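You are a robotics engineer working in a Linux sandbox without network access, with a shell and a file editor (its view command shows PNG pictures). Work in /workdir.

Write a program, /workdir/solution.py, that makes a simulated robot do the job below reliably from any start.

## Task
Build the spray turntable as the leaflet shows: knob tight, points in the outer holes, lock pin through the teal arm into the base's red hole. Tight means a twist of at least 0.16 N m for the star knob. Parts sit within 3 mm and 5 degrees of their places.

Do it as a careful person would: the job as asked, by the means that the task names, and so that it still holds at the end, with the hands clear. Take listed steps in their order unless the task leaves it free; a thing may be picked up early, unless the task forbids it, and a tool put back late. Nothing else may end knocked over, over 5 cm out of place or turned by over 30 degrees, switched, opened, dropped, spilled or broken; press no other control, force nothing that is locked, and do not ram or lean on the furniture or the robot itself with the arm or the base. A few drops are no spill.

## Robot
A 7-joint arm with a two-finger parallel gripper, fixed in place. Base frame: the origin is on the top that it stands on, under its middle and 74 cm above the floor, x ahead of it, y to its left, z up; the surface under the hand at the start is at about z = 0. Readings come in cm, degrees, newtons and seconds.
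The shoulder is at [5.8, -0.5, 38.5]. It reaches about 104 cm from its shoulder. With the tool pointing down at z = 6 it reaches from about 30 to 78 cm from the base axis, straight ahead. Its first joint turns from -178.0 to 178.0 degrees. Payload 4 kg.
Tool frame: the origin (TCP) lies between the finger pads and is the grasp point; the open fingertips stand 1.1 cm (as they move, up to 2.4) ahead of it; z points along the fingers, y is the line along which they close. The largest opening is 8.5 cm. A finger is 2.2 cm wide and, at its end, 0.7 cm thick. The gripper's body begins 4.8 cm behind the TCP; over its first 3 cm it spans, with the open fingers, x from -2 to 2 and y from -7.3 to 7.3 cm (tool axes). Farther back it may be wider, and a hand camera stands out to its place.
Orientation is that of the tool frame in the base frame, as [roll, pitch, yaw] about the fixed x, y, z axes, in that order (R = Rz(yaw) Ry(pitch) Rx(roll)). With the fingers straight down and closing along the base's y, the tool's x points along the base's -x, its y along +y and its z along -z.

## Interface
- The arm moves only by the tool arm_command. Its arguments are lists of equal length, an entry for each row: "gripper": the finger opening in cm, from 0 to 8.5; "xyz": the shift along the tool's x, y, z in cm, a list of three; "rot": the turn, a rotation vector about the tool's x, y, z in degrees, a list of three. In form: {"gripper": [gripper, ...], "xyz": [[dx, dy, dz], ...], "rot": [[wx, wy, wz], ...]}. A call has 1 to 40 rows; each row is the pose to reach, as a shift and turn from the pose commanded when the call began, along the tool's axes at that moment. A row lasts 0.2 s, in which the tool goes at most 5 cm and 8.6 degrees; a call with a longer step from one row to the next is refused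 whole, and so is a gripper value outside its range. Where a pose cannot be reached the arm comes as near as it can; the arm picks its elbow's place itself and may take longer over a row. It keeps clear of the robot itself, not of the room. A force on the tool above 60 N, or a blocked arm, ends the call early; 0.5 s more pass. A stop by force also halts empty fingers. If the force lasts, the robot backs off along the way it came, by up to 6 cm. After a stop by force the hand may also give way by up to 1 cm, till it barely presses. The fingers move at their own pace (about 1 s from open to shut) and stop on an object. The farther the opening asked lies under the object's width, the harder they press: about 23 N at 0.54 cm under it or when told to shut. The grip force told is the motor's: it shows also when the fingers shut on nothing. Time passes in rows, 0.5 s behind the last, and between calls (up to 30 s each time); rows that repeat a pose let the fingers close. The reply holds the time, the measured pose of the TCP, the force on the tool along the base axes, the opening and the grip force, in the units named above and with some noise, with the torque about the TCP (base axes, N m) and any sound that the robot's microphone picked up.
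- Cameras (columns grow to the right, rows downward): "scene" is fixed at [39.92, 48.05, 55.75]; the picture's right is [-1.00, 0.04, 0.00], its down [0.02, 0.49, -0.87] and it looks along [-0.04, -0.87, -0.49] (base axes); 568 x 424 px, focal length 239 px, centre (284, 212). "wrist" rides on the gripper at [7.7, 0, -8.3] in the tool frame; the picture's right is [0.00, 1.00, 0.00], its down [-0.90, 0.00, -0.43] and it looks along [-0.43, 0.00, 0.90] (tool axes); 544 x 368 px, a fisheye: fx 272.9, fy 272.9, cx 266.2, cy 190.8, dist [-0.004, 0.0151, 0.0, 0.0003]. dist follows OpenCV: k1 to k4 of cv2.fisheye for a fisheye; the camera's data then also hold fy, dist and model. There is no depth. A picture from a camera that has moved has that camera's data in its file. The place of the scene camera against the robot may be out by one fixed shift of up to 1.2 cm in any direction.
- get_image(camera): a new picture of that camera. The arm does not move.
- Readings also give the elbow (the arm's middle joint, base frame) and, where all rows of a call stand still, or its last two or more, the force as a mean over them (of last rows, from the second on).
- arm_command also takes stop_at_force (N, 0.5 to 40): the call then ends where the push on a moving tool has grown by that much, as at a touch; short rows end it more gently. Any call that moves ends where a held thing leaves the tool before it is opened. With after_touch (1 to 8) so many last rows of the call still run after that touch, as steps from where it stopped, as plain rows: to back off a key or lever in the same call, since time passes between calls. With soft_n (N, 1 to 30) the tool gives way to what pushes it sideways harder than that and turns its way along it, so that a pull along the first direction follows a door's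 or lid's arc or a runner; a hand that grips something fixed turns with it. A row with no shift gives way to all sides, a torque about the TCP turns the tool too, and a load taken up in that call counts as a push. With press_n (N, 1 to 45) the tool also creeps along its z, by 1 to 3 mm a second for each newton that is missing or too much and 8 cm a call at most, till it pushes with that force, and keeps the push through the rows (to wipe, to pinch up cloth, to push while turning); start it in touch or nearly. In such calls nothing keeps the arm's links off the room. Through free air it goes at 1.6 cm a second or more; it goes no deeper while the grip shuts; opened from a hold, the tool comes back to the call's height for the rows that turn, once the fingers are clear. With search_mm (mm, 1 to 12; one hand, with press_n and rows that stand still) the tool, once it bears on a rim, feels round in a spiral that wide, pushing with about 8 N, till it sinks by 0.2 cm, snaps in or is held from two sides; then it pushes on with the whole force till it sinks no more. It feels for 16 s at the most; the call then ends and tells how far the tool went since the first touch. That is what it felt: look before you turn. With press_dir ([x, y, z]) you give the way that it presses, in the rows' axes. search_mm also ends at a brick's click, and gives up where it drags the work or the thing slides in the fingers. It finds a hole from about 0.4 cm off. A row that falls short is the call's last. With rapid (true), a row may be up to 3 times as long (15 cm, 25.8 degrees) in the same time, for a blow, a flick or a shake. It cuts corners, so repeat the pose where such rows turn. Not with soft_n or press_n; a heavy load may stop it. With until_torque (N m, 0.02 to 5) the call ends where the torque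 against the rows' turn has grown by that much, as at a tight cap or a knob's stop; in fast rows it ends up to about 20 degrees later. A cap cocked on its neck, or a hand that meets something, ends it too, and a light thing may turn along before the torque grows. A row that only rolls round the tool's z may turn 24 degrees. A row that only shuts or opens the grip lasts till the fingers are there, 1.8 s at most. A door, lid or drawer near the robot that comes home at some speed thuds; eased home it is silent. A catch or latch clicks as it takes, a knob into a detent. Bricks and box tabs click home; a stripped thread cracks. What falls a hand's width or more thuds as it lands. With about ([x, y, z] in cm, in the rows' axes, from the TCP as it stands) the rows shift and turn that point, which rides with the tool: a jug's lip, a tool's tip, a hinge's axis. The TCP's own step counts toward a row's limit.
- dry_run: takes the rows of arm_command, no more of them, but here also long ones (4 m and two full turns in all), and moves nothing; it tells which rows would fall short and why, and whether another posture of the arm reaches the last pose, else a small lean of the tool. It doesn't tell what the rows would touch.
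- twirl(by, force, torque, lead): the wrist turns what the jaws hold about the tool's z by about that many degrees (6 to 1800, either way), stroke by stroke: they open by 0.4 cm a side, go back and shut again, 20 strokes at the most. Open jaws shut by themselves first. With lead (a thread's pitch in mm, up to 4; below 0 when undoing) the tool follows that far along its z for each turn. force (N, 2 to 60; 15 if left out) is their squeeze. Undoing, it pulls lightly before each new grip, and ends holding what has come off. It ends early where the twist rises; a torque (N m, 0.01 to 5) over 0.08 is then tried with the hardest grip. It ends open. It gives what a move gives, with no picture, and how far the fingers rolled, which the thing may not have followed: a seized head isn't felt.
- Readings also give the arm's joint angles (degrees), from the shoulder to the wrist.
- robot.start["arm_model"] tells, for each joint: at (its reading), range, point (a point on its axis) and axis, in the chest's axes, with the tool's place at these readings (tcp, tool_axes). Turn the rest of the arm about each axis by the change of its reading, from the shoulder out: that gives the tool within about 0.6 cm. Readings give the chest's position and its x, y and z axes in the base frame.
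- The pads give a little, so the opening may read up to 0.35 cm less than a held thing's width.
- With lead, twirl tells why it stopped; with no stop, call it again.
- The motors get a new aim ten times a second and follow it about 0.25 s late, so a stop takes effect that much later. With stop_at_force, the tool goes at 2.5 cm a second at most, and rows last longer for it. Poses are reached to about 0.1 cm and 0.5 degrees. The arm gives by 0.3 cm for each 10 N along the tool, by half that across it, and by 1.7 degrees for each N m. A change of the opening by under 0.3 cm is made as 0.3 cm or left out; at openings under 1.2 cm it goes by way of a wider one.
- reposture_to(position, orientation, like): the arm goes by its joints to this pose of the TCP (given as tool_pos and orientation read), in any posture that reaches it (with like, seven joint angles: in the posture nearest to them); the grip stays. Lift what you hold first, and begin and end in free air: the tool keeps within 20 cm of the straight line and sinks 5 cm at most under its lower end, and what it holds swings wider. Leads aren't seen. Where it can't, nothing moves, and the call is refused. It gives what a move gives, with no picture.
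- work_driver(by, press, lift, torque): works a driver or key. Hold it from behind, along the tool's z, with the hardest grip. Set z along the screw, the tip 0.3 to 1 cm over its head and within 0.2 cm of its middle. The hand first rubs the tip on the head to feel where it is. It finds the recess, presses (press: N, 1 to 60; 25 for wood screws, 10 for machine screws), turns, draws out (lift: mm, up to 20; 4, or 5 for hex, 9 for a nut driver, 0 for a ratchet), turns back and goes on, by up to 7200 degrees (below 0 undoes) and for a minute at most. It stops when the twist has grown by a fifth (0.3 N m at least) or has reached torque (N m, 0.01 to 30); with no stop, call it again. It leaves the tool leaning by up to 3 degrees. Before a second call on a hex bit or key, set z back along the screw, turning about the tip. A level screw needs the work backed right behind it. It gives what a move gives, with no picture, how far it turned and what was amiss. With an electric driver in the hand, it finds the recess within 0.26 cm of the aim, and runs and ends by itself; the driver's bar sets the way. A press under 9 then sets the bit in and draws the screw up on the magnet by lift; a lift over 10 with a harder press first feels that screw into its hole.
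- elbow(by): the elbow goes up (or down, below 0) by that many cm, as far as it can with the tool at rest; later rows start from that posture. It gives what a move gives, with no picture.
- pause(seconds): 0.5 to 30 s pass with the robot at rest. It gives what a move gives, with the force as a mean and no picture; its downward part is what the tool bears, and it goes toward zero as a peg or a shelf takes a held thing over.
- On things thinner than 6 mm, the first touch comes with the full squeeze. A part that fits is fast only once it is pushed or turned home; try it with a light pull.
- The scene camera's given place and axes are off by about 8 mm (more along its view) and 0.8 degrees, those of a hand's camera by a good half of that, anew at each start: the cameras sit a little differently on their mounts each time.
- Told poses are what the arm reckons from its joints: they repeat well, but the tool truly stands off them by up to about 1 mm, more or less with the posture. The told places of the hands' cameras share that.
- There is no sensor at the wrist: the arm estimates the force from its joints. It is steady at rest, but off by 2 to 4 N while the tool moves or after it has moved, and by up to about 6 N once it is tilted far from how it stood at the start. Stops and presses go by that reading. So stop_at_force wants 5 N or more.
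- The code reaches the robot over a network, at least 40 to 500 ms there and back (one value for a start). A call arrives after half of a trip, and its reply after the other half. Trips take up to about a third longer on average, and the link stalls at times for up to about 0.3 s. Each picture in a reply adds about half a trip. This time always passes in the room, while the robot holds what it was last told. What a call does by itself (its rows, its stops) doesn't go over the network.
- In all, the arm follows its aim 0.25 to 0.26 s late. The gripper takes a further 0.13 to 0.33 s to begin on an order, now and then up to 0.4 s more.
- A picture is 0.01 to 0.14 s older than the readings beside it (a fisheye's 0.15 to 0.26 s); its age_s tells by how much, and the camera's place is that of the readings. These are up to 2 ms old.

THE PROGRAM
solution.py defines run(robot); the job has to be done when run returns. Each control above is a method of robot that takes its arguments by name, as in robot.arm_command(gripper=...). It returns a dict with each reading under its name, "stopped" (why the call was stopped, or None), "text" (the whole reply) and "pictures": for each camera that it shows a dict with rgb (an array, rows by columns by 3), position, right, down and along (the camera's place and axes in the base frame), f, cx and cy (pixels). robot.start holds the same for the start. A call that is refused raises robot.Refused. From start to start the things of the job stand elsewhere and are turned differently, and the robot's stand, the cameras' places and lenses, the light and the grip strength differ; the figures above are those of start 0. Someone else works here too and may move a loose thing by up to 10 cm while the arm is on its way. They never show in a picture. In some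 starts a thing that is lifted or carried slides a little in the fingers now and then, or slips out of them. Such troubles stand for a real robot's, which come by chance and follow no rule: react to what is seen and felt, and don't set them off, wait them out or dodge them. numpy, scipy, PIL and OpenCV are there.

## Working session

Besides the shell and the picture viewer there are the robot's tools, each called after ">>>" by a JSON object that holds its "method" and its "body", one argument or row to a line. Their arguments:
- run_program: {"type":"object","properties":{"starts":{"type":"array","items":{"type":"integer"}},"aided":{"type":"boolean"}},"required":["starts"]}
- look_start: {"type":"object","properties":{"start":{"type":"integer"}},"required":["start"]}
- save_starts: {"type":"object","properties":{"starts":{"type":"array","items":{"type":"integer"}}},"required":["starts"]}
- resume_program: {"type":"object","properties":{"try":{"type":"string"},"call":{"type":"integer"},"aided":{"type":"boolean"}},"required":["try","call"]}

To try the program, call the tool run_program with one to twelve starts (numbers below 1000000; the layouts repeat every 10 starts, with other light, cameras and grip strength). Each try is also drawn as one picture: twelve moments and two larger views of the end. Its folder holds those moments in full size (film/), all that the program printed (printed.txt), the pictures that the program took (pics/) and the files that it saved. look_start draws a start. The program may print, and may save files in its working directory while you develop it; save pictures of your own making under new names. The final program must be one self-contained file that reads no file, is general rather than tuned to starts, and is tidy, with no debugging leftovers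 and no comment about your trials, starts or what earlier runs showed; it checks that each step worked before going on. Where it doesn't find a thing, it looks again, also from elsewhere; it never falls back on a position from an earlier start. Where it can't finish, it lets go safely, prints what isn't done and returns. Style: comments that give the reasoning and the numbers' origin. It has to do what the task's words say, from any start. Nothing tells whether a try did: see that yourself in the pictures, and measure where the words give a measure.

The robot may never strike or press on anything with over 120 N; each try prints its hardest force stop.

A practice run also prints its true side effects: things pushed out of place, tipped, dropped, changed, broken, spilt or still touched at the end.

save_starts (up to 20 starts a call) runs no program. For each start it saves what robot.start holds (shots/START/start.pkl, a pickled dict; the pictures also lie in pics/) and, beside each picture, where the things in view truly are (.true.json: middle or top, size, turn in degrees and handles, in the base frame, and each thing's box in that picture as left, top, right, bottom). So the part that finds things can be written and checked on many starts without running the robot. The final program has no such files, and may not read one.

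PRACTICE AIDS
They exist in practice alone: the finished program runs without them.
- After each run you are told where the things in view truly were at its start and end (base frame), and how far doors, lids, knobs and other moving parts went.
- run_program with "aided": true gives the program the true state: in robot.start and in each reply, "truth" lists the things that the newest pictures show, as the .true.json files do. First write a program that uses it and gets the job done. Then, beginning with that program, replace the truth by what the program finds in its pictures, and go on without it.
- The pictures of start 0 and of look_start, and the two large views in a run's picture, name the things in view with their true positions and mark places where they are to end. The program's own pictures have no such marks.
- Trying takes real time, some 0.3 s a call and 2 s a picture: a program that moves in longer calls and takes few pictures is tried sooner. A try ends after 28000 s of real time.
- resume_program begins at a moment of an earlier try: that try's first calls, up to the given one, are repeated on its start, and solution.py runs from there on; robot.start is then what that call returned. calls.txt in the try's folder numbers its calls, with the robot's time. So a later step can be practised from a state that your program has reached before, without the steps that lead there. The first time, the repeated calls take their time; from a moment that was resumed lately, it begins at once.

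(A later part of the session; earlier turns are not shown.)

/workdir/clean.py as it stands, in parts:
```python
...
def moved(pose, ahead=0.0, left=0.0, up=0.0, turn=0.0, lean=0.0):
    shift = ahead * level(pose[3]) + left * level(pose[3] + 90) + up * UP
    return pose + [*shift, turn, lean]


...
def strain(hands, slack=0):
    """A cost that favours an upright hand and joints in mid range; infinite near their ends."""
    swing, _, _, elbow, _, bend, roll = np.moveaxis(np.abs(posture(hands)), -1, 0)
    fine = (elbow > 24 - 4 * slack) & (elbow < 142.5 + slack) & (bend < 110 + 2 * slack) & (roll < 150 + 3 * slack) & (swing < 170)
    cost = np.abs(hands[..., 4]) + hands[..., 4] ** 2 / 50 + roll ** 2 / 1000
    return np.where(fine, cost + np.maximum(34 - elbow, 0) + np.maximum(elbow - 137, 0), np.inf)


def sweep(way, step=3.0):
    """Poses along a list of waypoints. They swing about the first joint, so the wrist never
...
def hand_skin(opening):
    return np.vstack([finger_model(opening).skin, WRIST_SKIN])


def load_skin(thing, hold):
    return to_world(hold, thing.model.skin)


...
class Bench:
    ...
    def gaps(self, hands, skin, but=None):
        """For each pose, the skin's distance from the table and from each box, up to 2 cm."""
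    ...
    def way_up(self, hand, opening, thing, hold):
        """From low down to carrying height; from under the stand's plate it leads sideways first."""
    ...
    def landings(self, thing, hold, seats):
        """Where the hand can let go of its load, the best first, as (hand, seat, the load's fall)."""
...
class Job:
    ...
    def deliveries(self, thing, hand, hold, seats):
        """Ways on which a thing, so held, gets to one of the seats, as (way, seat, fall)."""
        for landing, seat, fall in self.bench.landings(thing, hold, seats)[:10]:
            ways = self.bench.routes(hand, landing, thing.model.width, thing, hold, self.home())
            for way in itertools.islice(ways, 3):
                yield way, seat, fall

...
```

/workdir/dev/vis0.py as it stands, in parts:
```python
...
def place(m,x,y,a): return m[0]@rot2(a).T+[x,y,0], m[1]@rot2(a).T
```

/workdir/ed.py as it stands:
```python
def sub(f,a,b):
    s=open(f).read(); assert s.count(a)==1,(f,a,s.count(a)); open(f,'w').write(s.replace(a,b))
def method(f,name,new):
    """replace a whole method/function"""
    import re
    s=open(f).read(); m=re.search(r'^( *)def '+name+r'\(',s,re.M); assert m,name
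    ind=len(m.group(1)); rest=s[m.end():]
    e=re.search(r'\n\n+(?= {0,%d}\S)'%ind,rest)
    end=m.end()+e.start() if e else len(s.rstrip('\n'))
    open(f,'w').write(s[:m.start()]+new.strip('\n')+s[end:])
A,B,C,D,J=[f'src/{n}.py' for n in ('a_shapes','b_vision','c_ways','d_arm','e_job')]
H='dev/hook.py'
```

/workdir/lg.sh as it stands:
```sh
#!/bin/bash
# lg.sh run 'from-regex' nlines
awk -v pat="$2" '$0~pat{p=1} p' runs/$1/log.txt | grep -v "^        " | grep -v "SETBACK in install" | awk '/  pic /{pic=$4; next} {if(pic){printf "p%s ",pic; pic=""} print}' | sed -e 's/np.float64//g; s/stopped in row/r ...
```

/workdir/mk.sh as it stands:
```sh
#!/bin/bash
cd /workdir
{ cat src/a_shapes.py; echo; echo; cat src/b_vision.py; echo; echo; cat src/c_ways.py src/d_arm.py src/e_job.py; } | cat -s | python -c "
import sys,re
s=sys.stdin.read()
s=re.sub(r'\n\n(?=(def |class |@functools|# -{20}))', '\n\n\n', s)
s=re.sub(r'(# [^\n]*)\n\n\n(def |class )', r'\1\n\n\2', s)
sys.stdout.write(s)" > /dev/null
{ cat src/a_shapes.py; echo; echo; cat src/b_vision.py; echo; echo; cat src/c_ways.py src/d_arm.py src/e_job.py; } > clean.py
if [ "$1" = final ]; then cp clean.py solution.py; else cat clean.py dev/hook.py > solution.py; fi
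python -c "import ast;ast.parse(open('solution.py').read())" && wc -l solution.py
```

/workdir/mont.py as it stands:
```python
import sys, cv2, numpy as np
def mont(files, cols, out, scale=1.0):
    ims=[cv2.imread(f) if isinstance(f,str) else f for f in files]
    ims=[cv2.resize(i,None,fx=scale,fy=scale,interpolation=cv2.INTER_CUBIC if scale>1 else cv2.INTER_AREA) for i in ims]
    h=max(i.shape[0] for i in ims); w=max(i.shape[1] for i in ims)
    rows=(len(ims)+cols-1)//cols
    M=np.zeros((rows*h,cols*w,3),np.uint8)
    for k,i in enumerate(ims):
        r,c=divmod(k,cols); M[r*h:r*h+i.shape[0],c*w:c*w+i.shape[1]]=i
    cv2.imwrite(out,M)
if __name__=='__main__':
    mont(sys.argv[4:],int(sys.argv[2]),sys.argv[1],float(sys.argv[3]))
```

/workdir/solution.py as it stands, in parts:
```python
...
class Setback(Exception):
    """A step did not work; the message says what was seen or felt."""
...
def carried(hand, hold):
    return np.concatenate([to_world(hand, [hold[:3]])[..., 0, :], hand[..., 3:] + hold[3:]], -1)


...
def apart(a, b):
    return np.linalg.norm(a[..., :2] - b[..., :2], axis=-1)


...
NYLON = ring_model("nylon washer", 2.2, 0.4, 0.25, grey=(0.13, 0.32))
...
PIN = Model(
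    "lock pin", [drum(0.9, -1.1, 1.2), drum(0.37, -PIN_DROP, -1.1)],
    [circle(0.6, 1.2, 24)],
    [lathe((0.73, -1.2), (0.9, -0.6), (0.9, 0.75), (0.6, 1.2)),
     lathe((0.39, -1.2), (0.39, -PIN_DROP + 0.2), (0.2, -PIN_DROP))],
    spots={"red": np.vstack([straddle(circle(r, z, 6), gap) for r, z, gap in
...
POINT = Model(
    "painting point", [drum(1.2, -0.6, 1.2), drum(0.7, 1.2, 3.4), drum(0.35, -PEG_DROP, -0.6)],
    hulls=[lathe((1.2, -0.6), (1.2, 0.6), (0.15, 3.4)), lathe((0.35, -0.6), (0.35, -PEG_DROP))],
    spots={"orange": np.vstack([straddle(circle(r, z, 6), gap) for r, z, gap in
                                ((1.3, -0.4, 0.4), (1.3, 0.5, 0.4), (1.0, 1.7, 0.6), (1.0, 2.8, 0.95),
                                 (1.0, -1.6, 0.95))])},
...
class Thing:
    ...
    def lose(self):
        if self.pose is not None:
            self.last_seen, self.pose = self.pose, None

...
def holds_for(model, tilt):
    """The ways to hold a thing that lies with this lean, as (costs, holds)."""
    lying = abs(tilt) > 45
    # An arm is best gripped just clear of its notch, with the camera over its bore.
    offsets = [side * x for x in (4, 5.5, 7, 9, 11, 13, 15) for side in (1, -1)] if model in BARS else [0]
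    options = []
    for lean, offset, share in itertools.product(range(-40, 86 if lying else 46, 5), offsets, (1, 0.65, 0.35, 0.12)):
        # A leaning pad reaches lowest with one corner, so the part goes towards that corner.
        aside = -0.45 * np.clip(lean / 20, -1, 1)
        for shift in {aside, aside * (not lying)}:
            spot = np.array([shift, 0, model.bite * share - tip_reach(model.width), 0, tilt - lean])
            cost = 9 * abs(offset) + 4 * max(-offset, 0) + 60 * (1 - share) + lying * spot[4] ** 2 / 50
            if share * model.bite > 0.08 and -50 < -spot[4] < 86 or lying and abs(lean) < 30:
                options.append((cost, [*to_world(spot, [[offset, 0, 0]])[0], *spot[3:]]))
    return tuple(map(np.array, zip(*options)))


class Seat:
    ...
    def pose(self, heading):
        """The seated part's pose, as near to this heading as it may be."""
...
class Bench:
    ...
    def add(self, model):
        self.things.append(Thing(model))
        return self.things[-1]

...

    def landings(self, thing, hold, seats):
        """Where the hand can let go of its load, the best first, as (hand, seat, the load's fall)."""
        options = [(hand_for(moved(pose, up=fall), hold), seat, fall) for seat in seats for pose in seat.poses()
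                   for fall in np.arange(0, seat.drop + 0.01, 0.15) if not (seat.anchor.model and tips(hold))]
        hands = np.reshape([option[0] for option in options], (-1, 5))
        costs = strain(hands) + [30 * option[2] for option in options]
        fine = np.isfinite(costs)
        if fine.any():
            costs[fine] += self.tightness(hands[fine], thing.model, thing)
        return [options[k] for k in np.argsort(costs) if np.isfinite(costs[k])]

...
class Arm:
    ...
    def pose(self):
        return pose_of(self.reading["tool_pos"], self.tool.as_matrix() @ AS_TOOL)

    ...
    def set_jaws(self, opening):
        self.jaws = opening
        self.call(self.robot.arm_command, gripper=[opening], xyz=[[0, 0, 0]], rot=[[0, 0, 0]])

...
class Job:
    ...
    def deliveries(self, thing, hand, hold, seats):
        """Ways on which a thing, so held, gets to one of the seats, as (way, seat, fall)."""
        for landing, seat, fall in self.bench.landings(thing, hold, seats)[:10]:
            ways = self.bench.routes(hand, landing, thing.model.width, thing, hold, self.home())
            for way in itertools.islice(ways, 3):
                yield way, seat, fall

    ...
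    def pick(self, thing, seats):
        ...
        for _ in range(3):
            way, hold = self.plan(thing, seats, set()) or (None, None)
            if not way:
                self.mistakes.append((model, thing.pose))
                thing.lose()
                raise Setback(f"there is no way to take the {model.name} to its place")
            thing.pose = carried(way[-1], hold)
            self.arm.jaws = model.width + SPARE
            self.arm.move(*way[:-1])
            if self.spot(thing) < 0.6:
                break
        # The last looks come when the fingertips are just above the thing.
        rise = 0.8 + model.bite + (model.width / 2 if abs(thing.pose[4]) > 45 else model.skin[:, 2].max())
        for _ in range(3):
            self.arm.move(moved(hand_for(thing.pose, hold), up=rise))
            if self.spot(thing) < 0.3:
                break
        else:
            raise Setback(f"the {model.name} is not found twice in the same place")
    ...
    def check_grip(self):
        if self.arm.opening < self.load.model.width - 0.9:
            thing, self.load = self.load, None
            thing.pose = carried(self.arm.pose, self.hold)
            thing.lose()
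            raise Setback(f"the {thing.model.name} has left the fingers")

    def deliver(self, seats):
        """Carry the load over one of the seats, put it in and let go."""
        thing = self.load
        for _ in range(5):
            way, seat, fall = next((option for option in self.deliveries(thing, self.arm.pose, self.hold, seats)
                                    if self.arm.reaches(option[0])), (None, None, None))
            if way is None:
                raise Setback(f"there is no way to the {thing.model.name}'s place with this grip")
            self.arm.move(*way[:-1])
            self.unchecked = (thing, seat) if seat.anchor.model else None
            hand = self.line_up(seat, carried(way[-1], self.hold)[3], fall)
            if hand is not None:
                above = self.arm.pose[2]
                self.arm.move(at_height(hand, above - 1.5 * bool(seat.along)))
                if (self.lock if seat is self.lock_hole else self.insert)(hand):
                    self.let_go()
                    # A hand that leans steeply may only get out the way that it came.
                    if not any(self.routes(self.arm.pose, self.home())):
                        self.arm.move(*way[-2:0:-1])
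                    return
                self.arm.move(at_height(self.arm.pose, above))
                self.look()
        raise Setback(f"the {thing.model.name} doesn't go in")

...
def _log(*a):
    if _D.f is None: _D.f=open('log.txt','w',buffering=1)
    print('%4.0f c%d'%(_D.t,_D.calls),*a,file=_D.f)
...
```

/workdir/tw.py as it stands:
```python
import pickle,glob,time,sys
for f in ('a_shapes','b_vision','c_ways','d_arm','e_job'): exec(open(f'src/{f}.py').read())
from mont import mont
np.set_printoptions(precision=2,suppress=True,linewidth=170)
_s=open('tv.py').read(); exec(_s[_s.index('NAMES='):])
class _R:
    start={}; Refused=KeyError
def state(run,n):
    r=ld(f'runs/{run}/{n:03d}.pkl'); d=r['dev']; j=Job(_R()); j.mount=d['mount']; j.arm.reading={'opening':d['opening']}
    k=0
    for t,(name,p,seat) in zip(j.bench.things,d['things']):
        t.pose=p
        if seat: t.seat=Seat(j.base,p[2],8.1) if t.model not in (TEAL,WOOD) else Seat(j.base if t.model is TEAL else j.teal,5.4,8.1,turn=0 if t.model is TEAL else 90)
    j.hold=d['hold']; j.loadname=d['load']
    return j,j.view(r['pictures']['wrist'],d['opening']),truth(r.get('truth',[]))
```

>>> {"method": "run_program", "body": {
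  "starts": [100,103,106,108],
  "aided": true
}}

```text
start 100: the program ran to its end; ended at 877 s after 547 calls; force stops 0; side effects: none; picture: runs/018_start100/film.png
truly, at the start (base frame, cm): turntable base middle [51.9, -11.7, 4.1], turned -46.0 degrees; bearing race middle [80.2, -18.6, 1.8], turned 170.0 degrees; roller cage middle [78.9, -25.7, 1.9], turned 170.0 degrees; bearing race middle [72.3, -17.1, 1.8], turned 170.0 degrees; lower cross arm middle [63.8, -45.0, 0.9], turned 131.0 degrees; upper cross arm middle [22.6, 0.9, 0.9], turned 132.0 degrees; nylon washer middle [71.0, -24.2, 1.8], turned 170.0 degrees; lock pin middle [35.2, 8.0, 4.4], turned 150.0 degrees; painting point middle [47.8, 7.6, 3.7], turned 150.0 degrees; painting point middle [44.8, 2.4, 3.7], turned 150.0 degrees; painting point middle [43.0, 10.4, 3.7], turned 150.0 degrees; painting point middle [40.0, 5.2, 3.7], turned 150.0 degrees; star knob middle [38.2, 13.1, 3.8], turned 150.0 degrees; point block middle [41.5, 7.8, 1.2], turned 150.0 degrees
truly, at the end (base frame, cm): turntable base middle [51.9, -11.7, 4.1], turned -46.0 degrees; bearing race middle [51.9, -11.7, 4.3], turned -130.0 degrees; lower cross arm middle [63.8, -45.0, 0.9], turned 131.0 degrees; upper cross arm middle [22.6, 0.9, 0.9], turned 132.0 degrees; nylon washer middle [70.9, -24.2, 1.8], turned 169.0 degrees; lock pin middle [35.2, 8.0, 4.4], turned 150.0 degrees; painting point middle [47.8, 7.6, 3.7], turned 150.0 degrees; painting point middle [44.8, 2.4, 3.7], turned 150.0 degrees; painting point middle [43.0, 10.4, 3.7], turned 150.0 degrees; painting point middle [40.0, 5.2, 3.7], turned 150.0 degrees; star knob middle [38.2, 13.1, 3.8], turned 150.0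 degrees; point block middle [41.5, 7.8, 1.2], turned 150.0 degrees; bearing board middle [75.5, -21.4, 0.8], turned 169.0 degrees; leaflet middle [26.7, -35.9, 13.3], turned 123.0 degrees
lower bearing race: let fall for practice
  the bearing race has left the fingers
roller cage: let fall for practice
  the roller cage has left the fingers
roller cage: there is no way to take the roller cage to its place
roller cage: there is no way to the roller cage's place with this grip
upper bearing race: let fall for practice
  the bearing race has left the fingers
upper bearing race: no loose bearing race is to be seen
upper bearing race: no loose bearing race is to be seen
upper bearing race: no loose bearing race is to be seen
upper bearing race: no loose bearing race is to be seen
upper bearing race: no loose bearing race is to be seen
upper bearing race: no loose bearing race is to be seen
Stopped: upper bearing race failed 7 times.
Not done: upper bearing race, teal arm, wooden arm, nylon washer, star knob, tightening the knob, lock pin, painting point 1, painting point 2, painting point 3, painting point 4.
real 974

start 103: the program crashed; ended at 410 s after 226 calls; force stops 0; side effects: tt washer is still touched; picture: runs/018_start103/film.png
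truly, at the start (base frame, cm): turntable base middle [45.5, -12.0, 4.1], turned -147.0 degrees; bearing race middle [80.0, -33.8, 1.8], turned 142.0 degrees; roller cage middle [75.5, -39.4, 1.9], turned 142.0 degrees; bearing race middle [73.7, -28.8, 1.8], turned 142.0 degrees; lower cross arm middle [59.6, -39.7, 0.9], turned 139.0 degrees; upper cross arm middle [22.0, 5.1, 0.9], turned 117.0 degrees; nylon washer middle [69.2, -34.5, 1.8], turned 142.0 degrees; lock pin middle [34.1, 26.2, 4.4], turned 112.0 degrees; painting point middle [43.8, 18.2, 3.7], turned 112.0 degrees; painting point middle [38.2, 16.0, 3.7], turned 112.0 degrees; painting point middle [41.7, 23.3, 3.7], turned 112.0 degrees; painting point middle [36.2, 21.1, 3.7], turned 112.0 degrees; star knob middle [39.7, 28.4, 3.8], turned 112.0 degrees; point block middle [39.0, 22.2, 1.2], turned 112.0 degrees
truly, at the end (base frame, cm): turntable base middle [45.5, -12.0, 4.1], turned -147.0 degrees; lower cross arm middle [45.6, -12.0, 5.4], turned -147.0 degrees; upper cross arm middle [45.6, -12.0, 5.4], turned 123.0 degrees; nylon washer middle [68.9, -34.2, 1.8], turned 142.0 degrees; lock pin middle [34.1, 26.2, 4.4], turned 112.0 degrees; painting point middle [43.8, 18.2, 3.7], turned 112.0 degrees; painting point middle [38.2, 16.0, 3.7], turned 112.0 degrees; painting point middle [41.7, 23.3, 3.7], turned 112.0 degrees; painting point middle [36.2, 21.1, 3.7], turned 112.0 degrees; star knob middle [39.7, 28.4, 3.8], turned 112.0 degrees; bearing board middle [74.3, -33.8, 0.8], turned 142.0 degrees; leaflet middle [28.2, -32.3, 13.3], turned 140.0 degrees; sage sample pot middle [65.4, -78.8, 3.5], turned 125.0 degrees
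lower bearing race: let fall for practice
  the bearing race has left the fingers
roller cage: let fall for practice
  the roller cage has left the fingers
upper bearing race: let fall for practice
  the bearing race has left the fingers
Traceback (most recent call last):
  File "solution.py", line 1723, in run
    _run(_Robot(robot)); print('real %.0f'%(time.time()-_D.t0))
    ~~~~^^^^^^^^^^^^^^^
  File "solution.py", line 1649, in run
    part()
    ~~~~^^
  File "solution.py", line 1624, in build
    self.persist(name)
    ~~~~~~~~~~~~^^^^^^
  File "solution.py", line 1696, in f
    try: r=old(self,*a,**k)
           ~~~^^^^^^^^^^^^^
  File "solution.py", line 1612, in persist
    self.done[name] = self.steps[name]()
                      ~~~~~~~~~~~~~~~~^^
  File "solution.py", line 1567, in install
    self.deliver(seats)
    ~~~~~~~~~~~~^^^^^^^
  File "solution.py", line 1732, in _deliver2
    way=next(o for o in self.deliveries(t,self.arm.pose,self.hold,seats) if self.arm.reaches(o[0]))[0]
        ~~~~^^^^^^^^^^^^^^^^^^^^^^^^^^^^^^^^^^^^^^^^^^^^^^^^^^^^^^^^^^^^^^^^^^^^^^^^^^^^^^^^^^^^^^^
StopIteration

start 106: the program ran to its end; ended at 628 s after 355 calls; force stops 0; side effects: none; picture: runs/018_start106/film.png
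truly, at the start (base frame, cm): turntable base middle [50.8, -7.0, 4.1], turned 28.0 degrees; bearing race middle [81.5, -14.2, 1.8], turned 131.0 degrees; roller cage middle [76.0, -18.9, 1.9], turned 131.0 degrees; bearing race middle [76.3, -8.1, 1.8], turned 131.0 degrees; lower cross arm middle [67.2, -34.3, 0.9], turned 145.0 degrees; upper cross arm middle [27.6, 15.3, 0.9], turned 136.0 degrees; nylon washer middle [70.8, -12.8, 1.8], turned 131.0 degrees; lock pin middle [39.2, 23.3, 4.4], turned 110.0 degrees; painting point middle [48.6, 14.9, 3.7], turned 110.0 degrees; painting point middle [42.9, 12.9, 3.7], turned 110.0 degrees; painting point middle [46.7, 20.1, 3.7], turned 110.0 degrees; painting point middle [41.0, 18.1, 3.7], turned 110.0 degrees; star knob middle [44.8, 25.3, 3.8], turned 110.0 degrees; point block middle [43.9, 19.1, 1.2], turned 110.0 degrees
truly, at the end (base frame, cm): turntable base middle [50.8, -7.0, 4.1], turned 28.0 degrees; bearing race middle [50.9, -7.0, 3.8], turned 90.0 degrees; roller cage middle [76.0, -18.9, 1.9], turned 131.0 degrees; lower cross arm middle [67.2, -34.3, 0.9], turned 145.0 degrees; upper cross arm middle [27.6, 15.3, 0.9], turned 136.0 degrees; nylon washer middle [70.8, -12.8, 1.8], turned 131.0 degrees; lock pin middle [39.2, 23.3, 4.4], turned 110.0 degrees; painting point middle [48.6, 14.9, 3.7], turned 110.0 degrees; painting point middle [42.9, 12.9, 3.7], turned 110.0 degrees; painting point middle [46.7, 20.1, 3.7], turned 110.0 degrees; painting point middle [41.0, 18.1, 3.7], turned 110.0 degrees; star knob middle [44.8, 25.3, 3.8], turned 110.0 degrees; leaflet middle [30.3, -32.0, 13.3], turned 130.0 degrees; point block middle [43.9, 19.1, 1.2], turned 110.0 degrees; bearing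 board middle [76.2, -13.5, 0.8], turned 131.0 degrees
lower bearing race: let fall for practice
  the bearing race has left the fingers
lower bearing race: let fall for practice
  the bearing race has left the fingers
lower bearing race: the bearing race is not seen in its place
lower bearing race: the bearing race is not seen in its place
lower bearing race: the bearing race is not seen in its place
lower bearing race: the bearing race is not seen in its place
lower bearing race: the bearing race is not seen in its place
Stopped: lower bearing race failed 7 times.
Not done: lower bearing race, roller cage, upper bearing race, teal arm, wooden arm, nylon washer, star knob, tightening the knob, lock pin, painting point 1, painting point 2, painting point 3, painting point 4.
real 759

start 108: the program ran to its end; ended at 635 s after 363 calls; force stops 0; side effects: none; picture: runs/018_start108/film.png
truly, at the start (base frame, cm): turntable base middle [44.7, -2.4, 4.1], turned -41.0 degrees; bearing race middle [83.7, -19.6, 1.8], turned 159.0 degrees; roller cage middle [81.1, -26.3, 1.9], turned 159.0 degrees; bearing race middle [76.2, -16.7, 1.8], turned 159.0 degrees; lower cross arm middle [65.7, -31.0, 0.9], turned 139.0 degrees; upper cross arm middle [20.8, 15.2, 0.9], turned 141.0 degrees; nylon washer middle [73.6, -23.4, 1.8], turned 159.0 degrees; lock pin middle [39.0, 28.0, 4.4], turned 126.0 degrees; painting point middle [50.4, 22.6, 3.7], turned 126.0 degrees; painting point middle [45.5, 19.1, 3.7], turned 126.0 degrees; painting point middle [47.1, 27.0, 3.7], turned 126.0 degrees; painting point middle [42.3, 23.5, 3.7], turned 126.0 degrees; star knob middle [43.9, 31.5, 3.8], turned 126.0 degrees; leaflet middle [36.6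, -30.2, 13.3], turned 148.0 degrees
truly, at the end (base frame, cm): turntable base middle [44.7, -2.4, 4.1], turned -41.0 degrees; lower cross arm middle [44.7, -2.4, 5.4], turned 139.0 degrees; upper cross arm middle [44.7, -2.5, 5.4], turned 49.0 degrees; nylon washer middle [60.7, -10.8, 0.2], turned 136.0 degrees; lock pin middle [39.0, 28.0, 4.4], turned 126.0 degrees; painting point middle [50.4, 22.6, 3.7], turned 126.0 degrees; painting point middle [45.5, 19.1, 3.7], turned 126.0 degrees; painting point middle [47.1, 27.0, 3.7], turned 126.0 degrees; painting point middle [42.3, 23.5, 3.7], turned 126.0 degrees; star knob middle [43.9, 31.5, 3.8], turned 126.0 degrees; leaflet middle [36.6, -30.2, 13.3], turned 148.0 degrees; point block middle [44.7, 25.3, 1.2], turned 126.0 degrees
lower bearing race: let fall for practice
  the bearing race has left the fingers
lower bearing race: let fall for practice
  the bearing race has left the fingers
roller cage: stopped in row 4: the held thing left the tool; the commanded pose is now the measured one
  the roller cage has left the fingers
nylon washer: let fall for practice
  the nylon washer has left the fingers
nylon washer: there is no way to take the nylon washer to its place
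nylon washer: there is no way to take the nylon washer to its place
nylon washer: there is no way to take the nylon washer to its place
nylon washer: there is no way to take the nylon washer to its place
nylon washer: there is no way to take the nylon washer to its place
nylon washer: there is no way to take the nylon washer to its place
Stopped: nylon washer failed 7 times.
Not done: nylon washer, star knob, tightening the knob, lock pin, painting point 1, painting point 2, painting point 3, painting point 4.
real 677
```

```bash
cd /workdir && ./lg.sh 018_start103 'wooden arm elbow' 30 220 | grep -v -e " elbow {" | cut -c1-220 | head -16; echo; ./lg.sh 018_start100 'DROPPED roller' 150 220 | grep -v -e " elbow {" | awk '/ dry /{n++; if(n%12==1)print; next}{print}' | head -48
```

```text
 393 c216 persist =================== wooden arm elbow 8 
 393 c218 plan nylon washer hand [ 69.26 -34.43 3.55 45. 5. ] hold [-0.11 0. -1.74 0. -5. ] n6 
p44 400 c221 spot nylon washer 0.41 [ 68.92 -34.22 1.8 45. 0. ] err[-0.08 -0.02 0. ] tilt0 
p45 403 c223 spot nylon washer 0.03 [ 68.94 -34.19 1.8 45. 0. ] err[-0.06 0.01 0. ] tilt0 
 407 c225 arm_c {'stop_at_force': 10} [68.9, -34.17, 3.48] F [1.0, 0.8, 0.6] o 5.71 [-32 81 -7 30 2 68 75] 
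 410 c226 pick [-0.13 -0. -1.7 0. -5.1 ] o4.36 

 139 c84 DROPPED roller cage [ 64.29 -17.33 12.06 -35.4 19.9 ]
p20 158 c99 take_stock mount [ 0.21 -0.53 -0.63 0.27 0.29 -0.05]
 158 c99 SETBACK in pick there is no way to take the roller cage to its place
p23 187 c114 take_stock mount [ 0.21 -0.53 -0.63 0.27 0.29 -0.05]
p24 209 c118 seek [ 68.49 -19.58 0.95 0. -0. ] err[-0.11 0.12 -0.15] tilt0 
 209 c120 plan roller cage hand [ 68.49 -19.58 3.12 255. -0. ] hold [ 0. 0. -2.17 0. -0. ] n6 
p25 215 c123 spot roller cage 0.13 [ 68.61 -19.55 0.95 255. -0. ] err[ 0.01 0.15 -0.15] tilt0 
p26 217 c125 spot roller cage 0.10 [ 68.56 -19.64 0.95 255. 0. ] err[-0.04 0.06 -0.15] tilt0 
 221 c127 arm_c {'stop_at_force': 10} [68.58, -19.65, 3.11] F [-1.3, 0.3, 0.7] o 5.25 [-16 71 5 54 -5 55 -85] 
 222 c128 pick [-0.01 -0. -2.15 -0. -0.2 ] o3.75 
p27 233 c135 measure_hold s0.79 [-0.01 0.02 -2.15 -0. -0.84] [ 55.03 -0.17 32.92 -38.79 9.04] err[-0.07 0.13 -0.08] tilt10 
p28 237 c139 measure_hold s0.74 [-0.01 0.01 -2.16 0. -1.03] [55.13 0.23 32.96 20.58 8.75] err[-0.07 0.03 -0.14] tilt10 
p29 244 c143 measure_hold s0.84 [-0.05 0. -2.15 0. 0.06] [ 54.76 -0.23 32.92 -99.46 9.93] err[ 0.06 0.17 -0.08] tilt10 
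 244 c143 take_stock mount [ 0.21 -0.53 -0.63 0.27 0.29 -0.05]
p30 258 c148 measure_hold s0.80 [-0.02 0.02 -2.15 -0. -0.54] [ 51.9 -11.54 9.81 -15.36 -0.61] err[-0. 0.06 -0.09] tilt0 
 258 c148 track [ 51.92 -11.65 -0. 313.55 0. ] err[ 0.02 0.05 -0. ] a-0.5 tilt0 
p31 260 c150 measure_hold s0.80 [ 0.02 0.02 -2.13 0. -0.98] [ 51.97 -11.58 9.08 -14.87 -0.5 ] err[-0.03 0.12 -0.12] tilt0 
 260 c150 track [ 51.92 -11.63 -0. 313.64 0. ] err[ 0.02 0.07 -0. ] a-0.4 tilt0 
 264 c152 arm_c {'stop_at_force': 7} [51.83, -11.68, 5.98] F [-1.2, 1.0, -0.4] o 3.75 [-22 52 -11 102 20 27 -17] 
 264 c152 insert True [ -0.03 -0.05 0. -359.8 0.02] hand [ 51.86 -11.63 5.98 345. 0.98] 
p32 267 c155 track [ 51.92 -11.65 -0. 313.53 0. ] err[ 0.02 0.05 -0. ] a-0.5 tilt0 
 267 c155 sits roller cage True share 0.63 [ 0.02 -0.01 0.14 0. 0. ] 
 267 c155 confirm roller cage True [ 51.92 -11.65 3.85 -14.8 0. ] err[ 0.02 0.05 -0.05] tilt0 
 267 c155 persist =================== roller cage elbow 8 (37s)
 267 c157 plan bearing race hand [ 80.12 -18.27 3.32 285. 25. ] hold [ -0.45 0. -1.46 0. -25. ] n6 
p33 272 c160 spot bearing race 0.08 [ 80.1 -18.5 1.8 285. -0. ] err[0. 0.1 0. ] tilt0 
p34 274 c162 spot bearing race 0.02 [ 80.11 -18.48 1.8 285. 0. ] err[0.01 0.12 0. ] tilt0 
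 278 c164 arm_c {'stop_at_force': 10} [80.02, -18.27, 3.34] F [-0.6, 1.7, -0.8] o 5.28 [ 0 83 19 30 6 60 -76] 
 280 c165 pick [ -0.45 0. -1.52 -0. -25.1 ] o3.95 
 288 c170 DROPPED bearing race [ 51.7 -11.62 12. -14.89 25.5 ]
p37 309 c187 take_stock mount [ 0.21 -0.53 -0.63 0.27 0.29 -0.05]
p48 386 c234 SETBACK in seek no loose bearing race is to be seen
p51 408 c249 take_stock mount [ 0.21 -0.53 -0.63 0.27 0.29 -0.05]
p62 480 c295 SETBACK in seek no loose bearing race is to be seen
p65 503 c311 take_stock mount [ 0.21 -0.53 -0.63 0.27 0.29 -0.05]
p76 580 c357 SETBACK in seek no loose bearing race is to be seen
p79 602 c373 take_stock mount [ 0.21 -0.53 -0.63 0.27 0.29 -0.05]
p90 677 c420 SETBACK in seek no loose bearing race is to be seen
p93 698 c435 take_stock mount [ 0.21 -0.53 -0.63 0.27 0.29 -0.05]
p104 770 c479 SETBACK in seek no loose bearing race is to be seen
p107 793 c495 take_stock mount [ 0.21 -0.53 -0.63 0.27 0.29 -0.05]
p118 869 c543 SETBACK in seek no loose bearing race is to be seen
 869 c543 SETBACK in persist upper bearing race failed 7 times
```

```bash
cd /workdir && for f in runs/*/log.txt; do grep -B1 "arm_c.*left the tool" $f | cut -c1-190 | sed "s|^|${f:5:12} |" | sed 's/; the comm.*//; s/np.float64//g'; done | head -30; cat > t55.py <<'E'
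exec(open('tw.py').read())
for run,n,name,hand,hold,h in (('018_start103',45,'nylon washer',[68.9,-34.17,3.48,45,5.1],[-0.13,0,-1.7,0,-5.1],'nylon washer'),('018_start100',26,'roller cage',[68.58,-19.65,3.11,255,0.2],[-.01,0,-2.15,0,-.2],'roller cage')):
    j,v,tr=state(run,n); t=next(t for t in j.bench.things if t.model.name==name); hand=np.array(hand); hold=np.array(hold,float)
    seats=j.steps[h].args[1]; L=j.bench.landings(t,hold,seats); print(len(L),j.bench.way_up(hand,t.model.width,t,hold))
    hands=sweep([hand,moved(hand,up=8)],1.5); print(strain(hands,1))
    for skin in (hand_skin(t.model.width),load_skin(t,hold)):
        g=j.bench.gaps(hands,skin,t); k=g.min(0)<1; print(np.flatnonzero(k),g[:,k].T)
    print(len(list(j.deliveries(t,hand,hold,seats))))
E
timeout 200 python t55.py
```

```text
011_start35/  179 c131 pick [ 4.02 -0.   -1.59  0.    0.1 ] o4.01 
011_start35/  181 c133    arm_c {} [68.33, -25.07, 11.63] F [-0.7, 0.6, -0.4] o 1.01 [-18  66  13  48 -13  66 -19] ['stopped in row 5: the held thing left the tool
013_start33/  222 c110 pick [ 4.03  0.   -1.49 -0.    0.1 ] o3.99 
013_start33/  225 c112    arm_c {} [50.63, -24.75, 11.97] F [0.0, -0.3, -0.2] o 1.29 [-30  47  -2  93   2  40  23] ['stopped in row 12: the held thing left the tool
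014_start46/  190 c128 pick [ 3.99  0.   -1.6   0.    0.2 ] o4.0 
014_start46/  192 c130    arm_c {} [24.63, 17.88, 12.06] F [1.0, -1.3, -0.3] o 2.15 [ 49  32   6 142 -28   7 -59] ['stopped in row 6: the held thing left the tool
015_start58/  581 c273 pick [-0.09  0.   -1.9  -0.   -0.2 ] o2.37 
015_start58/  584 c275    arm_c {} [52.72, 6.97, 13.53] F [-0.3, 2.6, 0.3] o 0.0 [ 11  42   4 101  -5  37 -10] ['heard: thud', 'stopped in row 11: the held thing left the tool
017_start51/  150 c87 pick [ 3.98 -0.   -1.55 -0.   -0.  ] o3.99 
017_start51/  152 c89    arm_c {} [63.71, 27.78, 11.21] F [1.0, -0.4, 1.7] o 2.37 [ 31  62  12  60 -13  59 -27] ['stopped in row 5: the held thing left the tool
018_start108  183 c104 pick [ -0.51   0.    -1.95  -0.   -30.1 ] o3.84 
018_start108  185 c106    arm_c {} [80.57, -26.79, 6.5] F [-0.2, 2.1, 0.0] o 0.0 [-36  82 -28  32   0  53  65] ['stopped in row 4: the held thing left the tool
20 [array([ 68.9 , -34.17,   3.48,  45.  ,   5.1 ]), array([ 68.9 , -34.17,  11.78,  45.  ,   5.1 ])]
[14.83 14.43 14.18 14.09 14.14 14.34 14.7 ]
[ 8 12] [[0.5  1.83 2.   2.   2.   2.   2.  ]
 [0.52 1.07 2.   2.   2.   2.   2.  ]]
[ 8 12] [[ 0.88  2.    2.    2.    2.    2.    2.  ]
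 [-0.02  1.31  2.    2.    2.    2.    2.  ]]
30
180 None
[7.89 7.89 7.89 7.89 7.89 7.89 7.89]
[ 0  8 11 12 32] [[0.84 2.   2.   2.   2.   2.   2.  ]
 [0.14 1.47 2.   2.   2.   2.   2.  ]
 [0.25 0.62 1.92 2.   2.   2.   2.  ]
 [0.51 0.77 1.98 2.   2.   2.   2.  ]
 [0.15 0.33 1.54 2.   2.   2.   2.  ]]
[ 0  8 11 12 32] [[0.71 2.   2.   2.   2.   2.   2.  ]
 [0.01 1.34 2.   2.   2.   2.   2.  ]
 [0.16 0.47 1.78 2.   2.   2.   2.  ]
 [0.44 0.63 1.83 2.   2.   2.   2.  ]
 [0.61 0.48 1.46 2.   2.   2.   2.  ]]
0
```

```bash
cd /workdir && cat > e4.py <<'E'
from ed import *
sub(C,'''    for lean, offset, share in itertools.product(range(-40, 86 if lying else 46, 5), offsets, (1, 0.65, 0.35, 0.12)):
''','''    # With the least bite, the fingertips clear the table under the thinnest ring by 0.1 cm.
    bites = model.bite, 0.65 * model.bite, max(0.35 * model.bite, 0.2), 0.1
    for lean, offset, bite in itertools.product(range(-40, 86 if lying else 46, 5), offsets, bites):
''')
sub(C,'''model.bite * share - tip_reach''','''bite - tip_reach''')
sub(C,'''60 * (1 - share) + lying''','''60 * (1 - bite / model.bite) + lying''')
sub(C,'''            if share * model.bite > 0.08 and -50''','''            if -50''')
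sub(C,'''    def landings(self, thing, hold, seats):
        """Where the hand can let go of its load, the best first, as (hand, seat, the load's fall)."""
''','''    def landings(self, thing, hold, seats, slack=0):
        """Where the hand can let go of its load, the best first, as (hand, seat, the load's fall).
        A plan is made without slack, which leaves that for a grip that turns out a little off."""
''')
sub(C,'''np.arange(0, seat.drop + 0.01, 0.15) if not''','''np.arange(0, seat.drop + 0.3 * slack + 0.01, 0.15)
                   if not''')
sub(C,'''        costs = strain(hands) + [30''','''        costs = strain(hands, slack) + [30''')
sub(J,'''self.bench.landings(thing, hold, seats)[:10]''','''self.bench.landings(thing, hold, seats, thing is self.load)[:10]''')
sub(J,'''            self.arm.move(*way[:-1])
            self.unchecked = (thing, seat) if seat.anchor.model else None
''','''            self.unchecked = (thing, seat) if seat.anchor.model else None
            self.arm.move(*way[:-1])
''')
sub(J,'''            thing.pose = carried(self.arm.pose, self.hold)
            thing.lose()
''','''            thing.pose = carried(self.arm.pose, self.hold)
            # Lost right over its seat, it may have fallen into place.
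            if self.unchecked and apart(thing.pose, self.unchecked[1].pose(0)) > 8:
                self.unchecked = None
            thing.lose()
''')
E
python e4.py && ./mk.sh && cat > dev/drop.py <<'E'

# ---- development: let parts fall on the way, to practise the recovery ----
_DROP=(NYLON,POINT,PIN)
_deliver=Job.deliver; _fell=set(); _move=Arm.move
def _deliver2(self,seats):
    t=self.load
    if t.model in _DROP and seats[0].anchor.model and id(t) not in _fell and sum(x.model is t.model and id(x) in _fell for x in self.bench.things)<3:
        _fell.add(id(t)); g=np.random.default_rng(int(abs(self.mount[0])*1e6)+len(_fell))
        def move(arm,*way,**kw):
            Arm.move=_move
            hands=sweep([arm.pose,*way]); k=int(min(g.integers(2,12),len(hands)-2))
            arm.move(*hands[:k+1]); arm.jaws=t.model.width+1; arm.move(*hands[k+1:k+3]); arm.set_jaws(0)
            _log('DROPPED',t.model.name,arm.pose); raise Setback('let fall for practice')
        Arm.move=move
    try: return _deliver(self,seats)
    finally: Arm.move=_move
Job.deliver=_deliver2
E
cat dev/drop.py >> solution.py
```

```text
1730 solution.py
```

>>> {"method": "run_program", "body": {
  "starts": [110,113,115,118],
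  "aided": true
}}

```text
start 110: the program ran to its end; ended at 559 s after 323 calls; force stops 0; side effects: none; picture: runs/019_start110/film.png
truly, at the start (base frame, cm): turntable base middle [51.9, -11.7, 4.1], turned -46.0 degrees; bearing race middle [80.2, -18.6, 1.8], turned 170.0 degrees; roller cage middle [78.9, -25.7, 1.9], turned 170.0 degrees; bearing race middle [72.3, -17.1, 1.8], turned 170.0 degrees; lower cross arm middle [63.8, -45.0, 0.9], turned 131.0 degrees; upper cross arm middle [22.6, 0.9, 0.9], turned 132.0 degrees; nylon washer middle [71.0, -24.2, 1.8], turned 170.0 degrees; lock pin middle [35.2, 8.0, 4.4], turned 150.0 degrees; painting point middle [47.8, 7.6, 3.7], turned 150.0 degrees; painting point middle [44.8, 2.4, 3.7], turned 150.0 degrees; painting point middle [43.0, 10.4, 3.7], turned 150.0 degrees; painting point middle [40.0, 5.2, 3.7], turned 150.0 degrees; star knob middle [38.2, 13.1, 3.8], turned 150.0 degrees; point block middle [41.5, 7.8, 1.2], turned 150.0 degrees
truly, at the end (base frame, cm): turntable base middle [51.9, -11.7, 4.1], turned -46.0 degrees; lower cross arm middle [52.0, -11.7, 5.4], turned 133.0 degrees; upper cross arm middle [52.0, -11.7, 5.4], turned -137.0 degrees; nylon washer middle [60.4, -20.5, 0.2], turned 92.0 degrees; lock pin middle [35.2, 8.0, 4.4], turned 150.0 degrees; painting point middle [47.8, 7.6, 3.7], turned 150.0 degrees; painting point middle [44.8, 2.4, 3.7], turned 150.0 degrees; painting point middle [43.0, 10.4, 3.7], turned 150.0 degrees; painting point middle [40.0, 5.2, 3.7], turned 150.0 degrees; star knob middle [38.2, 13.1, 3.8], turned 150.0 degrees; point block middle [41.5, 7.8, 1.2], turned 150.0 degrees; bearing board middle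 [75.0, -20.8, 0.8], turned 176.0 degrees; leaflet middle [26.7, -35.9, 13.3], turned 123.0 degrees
nylon washer: let fall for practice
  the nylon washer has left the fingers
nylon washer: a close look shows no nylon washer where it was
nylon washer: a close look shows no nylon washer where it was
nylon washer: a close look shows no nylon washer where it was
nylon washer: a close look shows no nylon washer where it was
nylon washer: a close look shows no nylon washer where it was
nylon washer: no loose nylon washer is to be seen
Stopped: nylon washer failed 7 times.
Not done: nylon washer, star knob, tightening the knob, lock pin, painting point 1, painting point 2, painting point 3, painting point 4.
real 707

start 113: the program ran to its end; ended at 1496 s after 773 calls; force stops 0; side effects: none; picture: runs/019_start113/film.png
truly, at the start (base frame, cm): turntable base middle [45.5, -12.0, 4.1], turned -147.0 degrees; bearing race middle [80.0, -33.8, 1.8], turned 142.0 degrees; roller cage middle [75.5, -39.4, 1.9], turned 142.0 degrees; bearing race middle [73.7, -28.8, 1.8], turned 142.0 degrees; lower cross arm middle [59.6, -39.7, 0.9], turned 139.0 degrees; upper cross arm middle [22.0, 5.1, 0.9], turned 117.0 degrees; nylon washer middle [69.2, -34.5, 1.8], turned 142.0 degrees; lock pin middle [34.1, 26.2, 4.4], turned 112.0 degrees; painting point middle [43.8, 18.2, 3.7], turned 112.0 degrees; painting point middle [38.2, 16.0, 3.7], turned 112.0 degrees; painting point middle [41.7, 23.3, 3.7], turned 112.0 degrees; painting point middle [36.2, 21.1, 3.7], turned 112.0 degrees; star knob middle [39.7, 28.4, 3.8], turned 112.0 degrees; point block middle [39.0, 22.2, 1.2], turned 112.0 degrees
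truly, at the end (base frame, cm): turntable base middle [45.5, -12.0, 4.1], turned -147.0 degrees; lower cross arm middle [45.6, -12.1, 5.4], turned -148.0 degrees; upper cross arm middle [45.5, -12.1, 5.4], turned 122.0 degrees; nylon washer middle [45.5, -12.1, 6.5], turned 81.0 degrees; lock pin middle [40.8, -15.0, 4.5], turned 87.0 degrees; painting point middle [43.9, 12.8, 1.1], turned 178.0 degrees; painting point middle [35.1, 1.6, 1.1], turned -177.0 degrees; painting point middle [53.3, -24.9, 7.5], turned 43.0 degrees; painting point middle [37.7, 0.7, 7.5], turned 81.0 degrees; star knob middle [45.5, -12.0, 8.2], turned 17.0 degrees; leaflet middle [28.2, -32.3, 13.3], turned 140.0 degrees
nylon washer: let fall for practice
  the nylon washer has left the fingers
lock pin: let fall for practice
  the lock pin has left the fingers
painting point 1: let fall for practice
  the painting point has left the fingers
painting point 1: the robot refused a move (it found no way there; nothing moved)
painting point 1: the painting point is not seen in its place
painting point 1: let fall for practice
  the painting point has left the fingers
painting point 1: the painting point is not seen in its place
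painting point 1: a close look shows no painting point where it was
painting point 2: let fall for practice
  the painting point has left the fingers
painting point 2: there is no way to take the painting point to its place
painting point 3: there is no way to take the painting point to its place
painting point 3: there is no way to take the painting point to its place
painting point 3: there is no way to take the painting point to its place
painting point 3: there is no way to take the painting point to its place
painting point 3: a close look shows no painting point where it was
painting point 3: there is no way to take the painting point to its place
painting point 3: a close look shows no painting point where it was
Stopped: painting point 3 failed 7 times.
Not done: painting point 3, painting point 4.
real 1833

start 115: the program ran to its end; ended at 483 s after 312 calls; force stops 0; side effects: none; picture: runs/019_start115/film.png
truly, at the start (base frame, cm): turntable base middle [45.0, -4.8, 4.1], turned -75.0 degrees; bearing race middle [84.2, -14.8, 1.8], turned 138.0 degrees; roller cage middle [79.4, -20.1, 1.9], turned 138.0 degrees; bearing race middle [78.3, -9.4, 1.8], turned 138.0 degrees; lower cross arm middle [71.1, -28.0, 0.9], turned -47.0 degrees; upper cross arm middle [23.3, 17.5, 0.9], turned 122.0 degrees; nylon washer middle [73.5, -14.8, 1.8], turned 138.0 degrees; lock pin middle [36.8, 26.9, 4.4], turned 170.0 degrees; painting point middle [48.7, 31.0, 3.7], turned 170.0 degrees; painting point middle [47.7, 25.1, 3.7], turned 170.0 degrees; painting point middle [24.6, 38.9, 2.8], turned 155.0 degrees; painting point middle [42.3, 26.0, 3.7], turned 170.0 degrees; star knob middle [37.9, 32.8, 3.8], turned 170.0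 degrees; point block middle [42.8, 28.9, 1.2], turned 170.0 degrees
truly, at the end (base frame, cm): turntable base middle [45.0, -4.8, 4.1], turned -75.0 degrees; lower cross arm middle [45.0, -4.8, 5.4], turned -75.0 degrees; upper cross arm middle [45.0, -4.8, 5.4], turned -165.0 degrees; nylon washer middle [69.7, -16.3, 1.1], turned 121.0 degrees; lock pin middle [36.8, 26.9, 4.4], turned 170.0 degrees; painting point middle [48.7, 31.0, 3.7], turned 170.0 degrees; painting point middle [47.7, 25.1, 3.7], turned 170.0 degrees; painting point middle [24.6, 38.9, 2.8], turned 155.0 degrees; painting point middle [42.3, 26.0, 3.7], turned 170.0 degrees; star knob middle [37.9, 32.8, 3.8], turned 170.0 degrees; leaflet middle [28.4, -24.1, 13.3], turned 137.0 degrees
nylon washer: let fall for practice
  the nylon washer has left the fingers
nylon washer: a close look shows no nylon washer where it was
nylon washer: a close look shows no nylon washer where it was
nylon washer: a close look shows no nylon washer where it was
nylon washer: a close look shows no nylon washer where it was
nylon washer: a close look shows no nylon washer where it was
nylon washer: a close look shows no nylon washer where it was
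Stopped: nylon washer failed 7 times.
Not done: nylon washer, star knob, tightening the knob, lock pin, painting point 1, painting point 2, painting point 3, painting point 4.
real 653

start 118: the program ran to its end; ended at 1135 s after 635 calls; force stops 0; side effects: none; picture: runs/019_start118/film.png
truly, at the start (base frame, cm): turntable base middle [44.7, -2.4, 4.1], turned -41.0 degrees; bearing race middle [83.7, -19.6, 1.8], turned 159.0 degrees; roller cage middle [81.1, -26.3, 1.9], turned 159.0 degrees; bearing race middle [76.2, -16.7, 1.8], turned 159.0 degrees; lower cross arm middle [65.7, -31.0, 0.9], turned 139.0 degrees; upper cross arm middle [20.8, 15.2, 0.9], turned 141.0 degrees; nylon washer middle [73.6, -23.4, 1.8], turned 159.0 degrees; lock pin middle [39.0, 28.0, 4.4], turned 126.0 degrees; painting point middle [50.4, 22.6, 3.7], turned 126.0 degrees; painting point middle [45.5, 19.1, 3.7], turned 126.0 degrees; painting point middle [47.1, 27.0, 3.7], turned 126.0 degrees; painting point middle [42.3, 23.5, 3.7], turned 126.0 degrees; star knob middle [43.9, 31.5, 3.8], turned 126.0 degrees; point block middle [44.7, 25.3, 1.2], turned 126.0 degrees
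truly, at the end (base frame, cm): turntable base middle [44.6, -2.3, 4.1], turned -40.0 degrees; lower cross arm middle [44.6, -2.3, 5.4], turned 142.0 degrees; upper cross arm middle [44.7, -2.3, 5.4], turned 52.0 degrees; nylon washer middle [44.7, -2.3, 6.5], turned -174.0 degrees; lock pin middle [49.0, -5.7, 4.5], turned 62.0 degrees; painting point middle [32.8, 6.9, 7.5], turned 41.0 degrees; painting point middle [56.4, -11.5, 7.5], turned 131.0 degrees; painting point middle [53.9, 9.5, 7.5], turned 113.0 degrees; painting point middle [35.4, -14.1, 7.5], turned 68.0 degrees; star knob middle [44.6, -2.3, 8.2], turned 33.0 degrees; leaflet middle [36.6, -30.2, 13.3], turned 148.0 degrees; point block middle [44.6, 25.2, 1.2], turned 126.0 degrees
nylon washer: let fall for practice
  the nylon washer has left the fingers
lock pin: let fall for practice
  the lock pin has left the fingers
painting point 1: let fall for practice
  the painting point has left the fingers
painting point 2: let fall for practice
  the painting point has left the fingers
painting point 2: let fall for practice
  the painting point has left the fingers
painting point 2: there is no way to take the painting point to its place
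The turntable is built.
real 1634
```

```bash
cd /workdir && f(){ grep -v -e " elbow {" -e " dry " -e "take_stock"; }; ./lg.sh 019_start110 'DROPPED nylon' 100 180 | f | head -12; grep "        nylon" runs/019_start110/log.txt | tail -6; echo; ./lg.sh 019_start115 'DROPPED nylon' 100 180 | f | head -8;  grep "        nylon" runs/019_start115/log.txt | tail -3; cat mont.py; sed -n '/^NAMES=/,$p' tv.py | head -30
```

```text
 220 c142 DROPPED nylon washer [ 59.44 -15.81 11.67 -9.6 0. ]
 242 c159 plan nylon washer hand [ 65.98 -17.63 2.9 15. 5. ] hold [-0.11 0. -1.99 0. -5. ] n6 
p34 260 c162 SETBACK in spot a close look shows no nylon washer where it was
 260 c162 SETBACK in pick a close look shows no nylon washer where it was
p38 302 c182 seek [ 65.98 -17.63 0.9 0. 0. ] err[ 0.08 -0.03 0.2 ] tilt167 
 302 c184 plan nylon washer hand [ 65.92 -17.64 2.9 15. 5. ] hold [-0.11 0. -1.99 0. -5. ] n6 
p39 308 c187 SETBACK in spot a close look shows no nylon washer where it was
 308 c187 SETBACK in pick a close look shows no nylon washer where it was
p43 350 c206 seek [ 65.93 -17.64 0.9 0. 0. ] err[ 0.03 -0.04 0.2 ] tilt167 
 350 c208 plan nylon washer hand [ 65.87 -17.65 2.9 15. 5. ] hold [-0.11 0. -1.99 0. -5. ] n6 
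p44 356 c211 SETBACK in spot a close look shows no nylon washer where it was
 356 c211 SETBACK in pick a close look shows no nylon washer where it was
        nylon washer [ 66.04 -17.61   0.9    0.     0.  ] err[ 0.14 -0.01  0.2 ] tilt167
        nylon washer none
        nylon washer none
        nylon washer none
        nylon washer none
        nylon washer none

 186 c135 DROPPED nylon washer [ 65.81 -11.52 11.66 32.4 0. ]
 206 c152 plan nylon washer hand [ 69.34 -16.12 3.54 345. 0. ] hold [ 0. 0. -1.74 0. -0. ] n6 
p34 224 c155 spot nylon washer 0.46 [ 69.68 -16.43 1.8 345. 0. ] err[-0.02 -0.13 0.7 ] tilt24 
p35 226 c157 SETBACK in spot a close look shows no nylon washer where it was
 226 c157 SETBACK in pick a close look shows no nylon washer where it was
p39 265 c176 seek [ 69.62 -16.41 1.8 -0. 0. ] err[-0.08 -0.11 0.7 ] tilt24 
 265 c178 plan nylon washer hand [ 69.62 -16.41 3.54 -0. 0. ] hold [ 0. 0. -1.74 0. -0. ] n6 
p40 268 c180 spot nylon washer 0.90 [ 69.37 -16.36 0.9 0. 0. ] err[-0.33 -0.06 -0.2 ] tilt24 
        nylon washer none
        nylon washer none
        nylon washer none
import sys, cv2, numpy as np
def mont(files, cols, out, scale=1.0):
    ims=[cv2.imread(f) if isinstance(f,str) else f for f in files]
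    ims=[cv2.resize(i,None,fx=scale,fy=scale,interpolation=cv2.INTER_CUBIC if scale>1 else cv2.INTER_AREA) for i in ims]
    h=max(i.shape[0] for i in ims); w=max(i.shape[1] for i in ims)
    rows=(len(ims)+cols-1)//cols
    M=np.zeros((rows*h,cols*w,3),np.uint8)
    for k,i in enumerate(ims):
        r,c=divmod(k,cols); M[r*h:r*h+i.shape[0],c*w:c*w+i.shape[1]]=i
    cv2.imwrite(out,M)
if __name__=='__main__':
    mont(sys.argv[4:],int(sys.argv[2]),sys.argv[1],float(sys.argv[3]))
NAMES={'turntable base':(BASE,-4.1),'lower cross arm':(TEAL,0),'upper cross arm':(WOOD,0),'bearing race':(RACE,0),'roller cage':(CAGE,0),'nylon washer':(NYLON,0),'star knob':(KNOB,.8),'lock pin':(PIN,2.7),'painting point':(POINT,-.7),'point block':(BLOCK,-1.2),'bearing board':(BOARD,-.8)}
def truth(L):
    T=[]
    for t in L:
        if t['name'] in NAMES:
            m,dz=NAMES[t['name']]; p=np.array([*t['centre'],t['yaw'],0.]); p[2]+=dz
            if abs(t.get('tilt',0))>40: p[4]=t['tilt']; p[2]-=dz
            if not any(x.model is m and apart(x.pose,p)<.5 for x in T): T.append(Thing(m,p))
    return T
def draw(v,things,covers=(),S=1):
    im=v.picture['rgb'][...,::-1].copy(); im[v.hidden>0]=im[v.hidden>0]*.6+[80,0,0]
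    im=cv2.resize(im,None,fx=S,fy=S,interpolation=cv2.INTER_CUBIC)
    for m,p in things:
        P,n=v.outline(m,p,covers)
        for q in (v.project(to_world(p,P))+.5)*S-.5: cv2.circle(im,(int(round(q[0])),int(round(q[1]))),int(S>2),(0,255,0),-1)
    return im
def ld(f): return pickle.load(open(f,'rb'))
```

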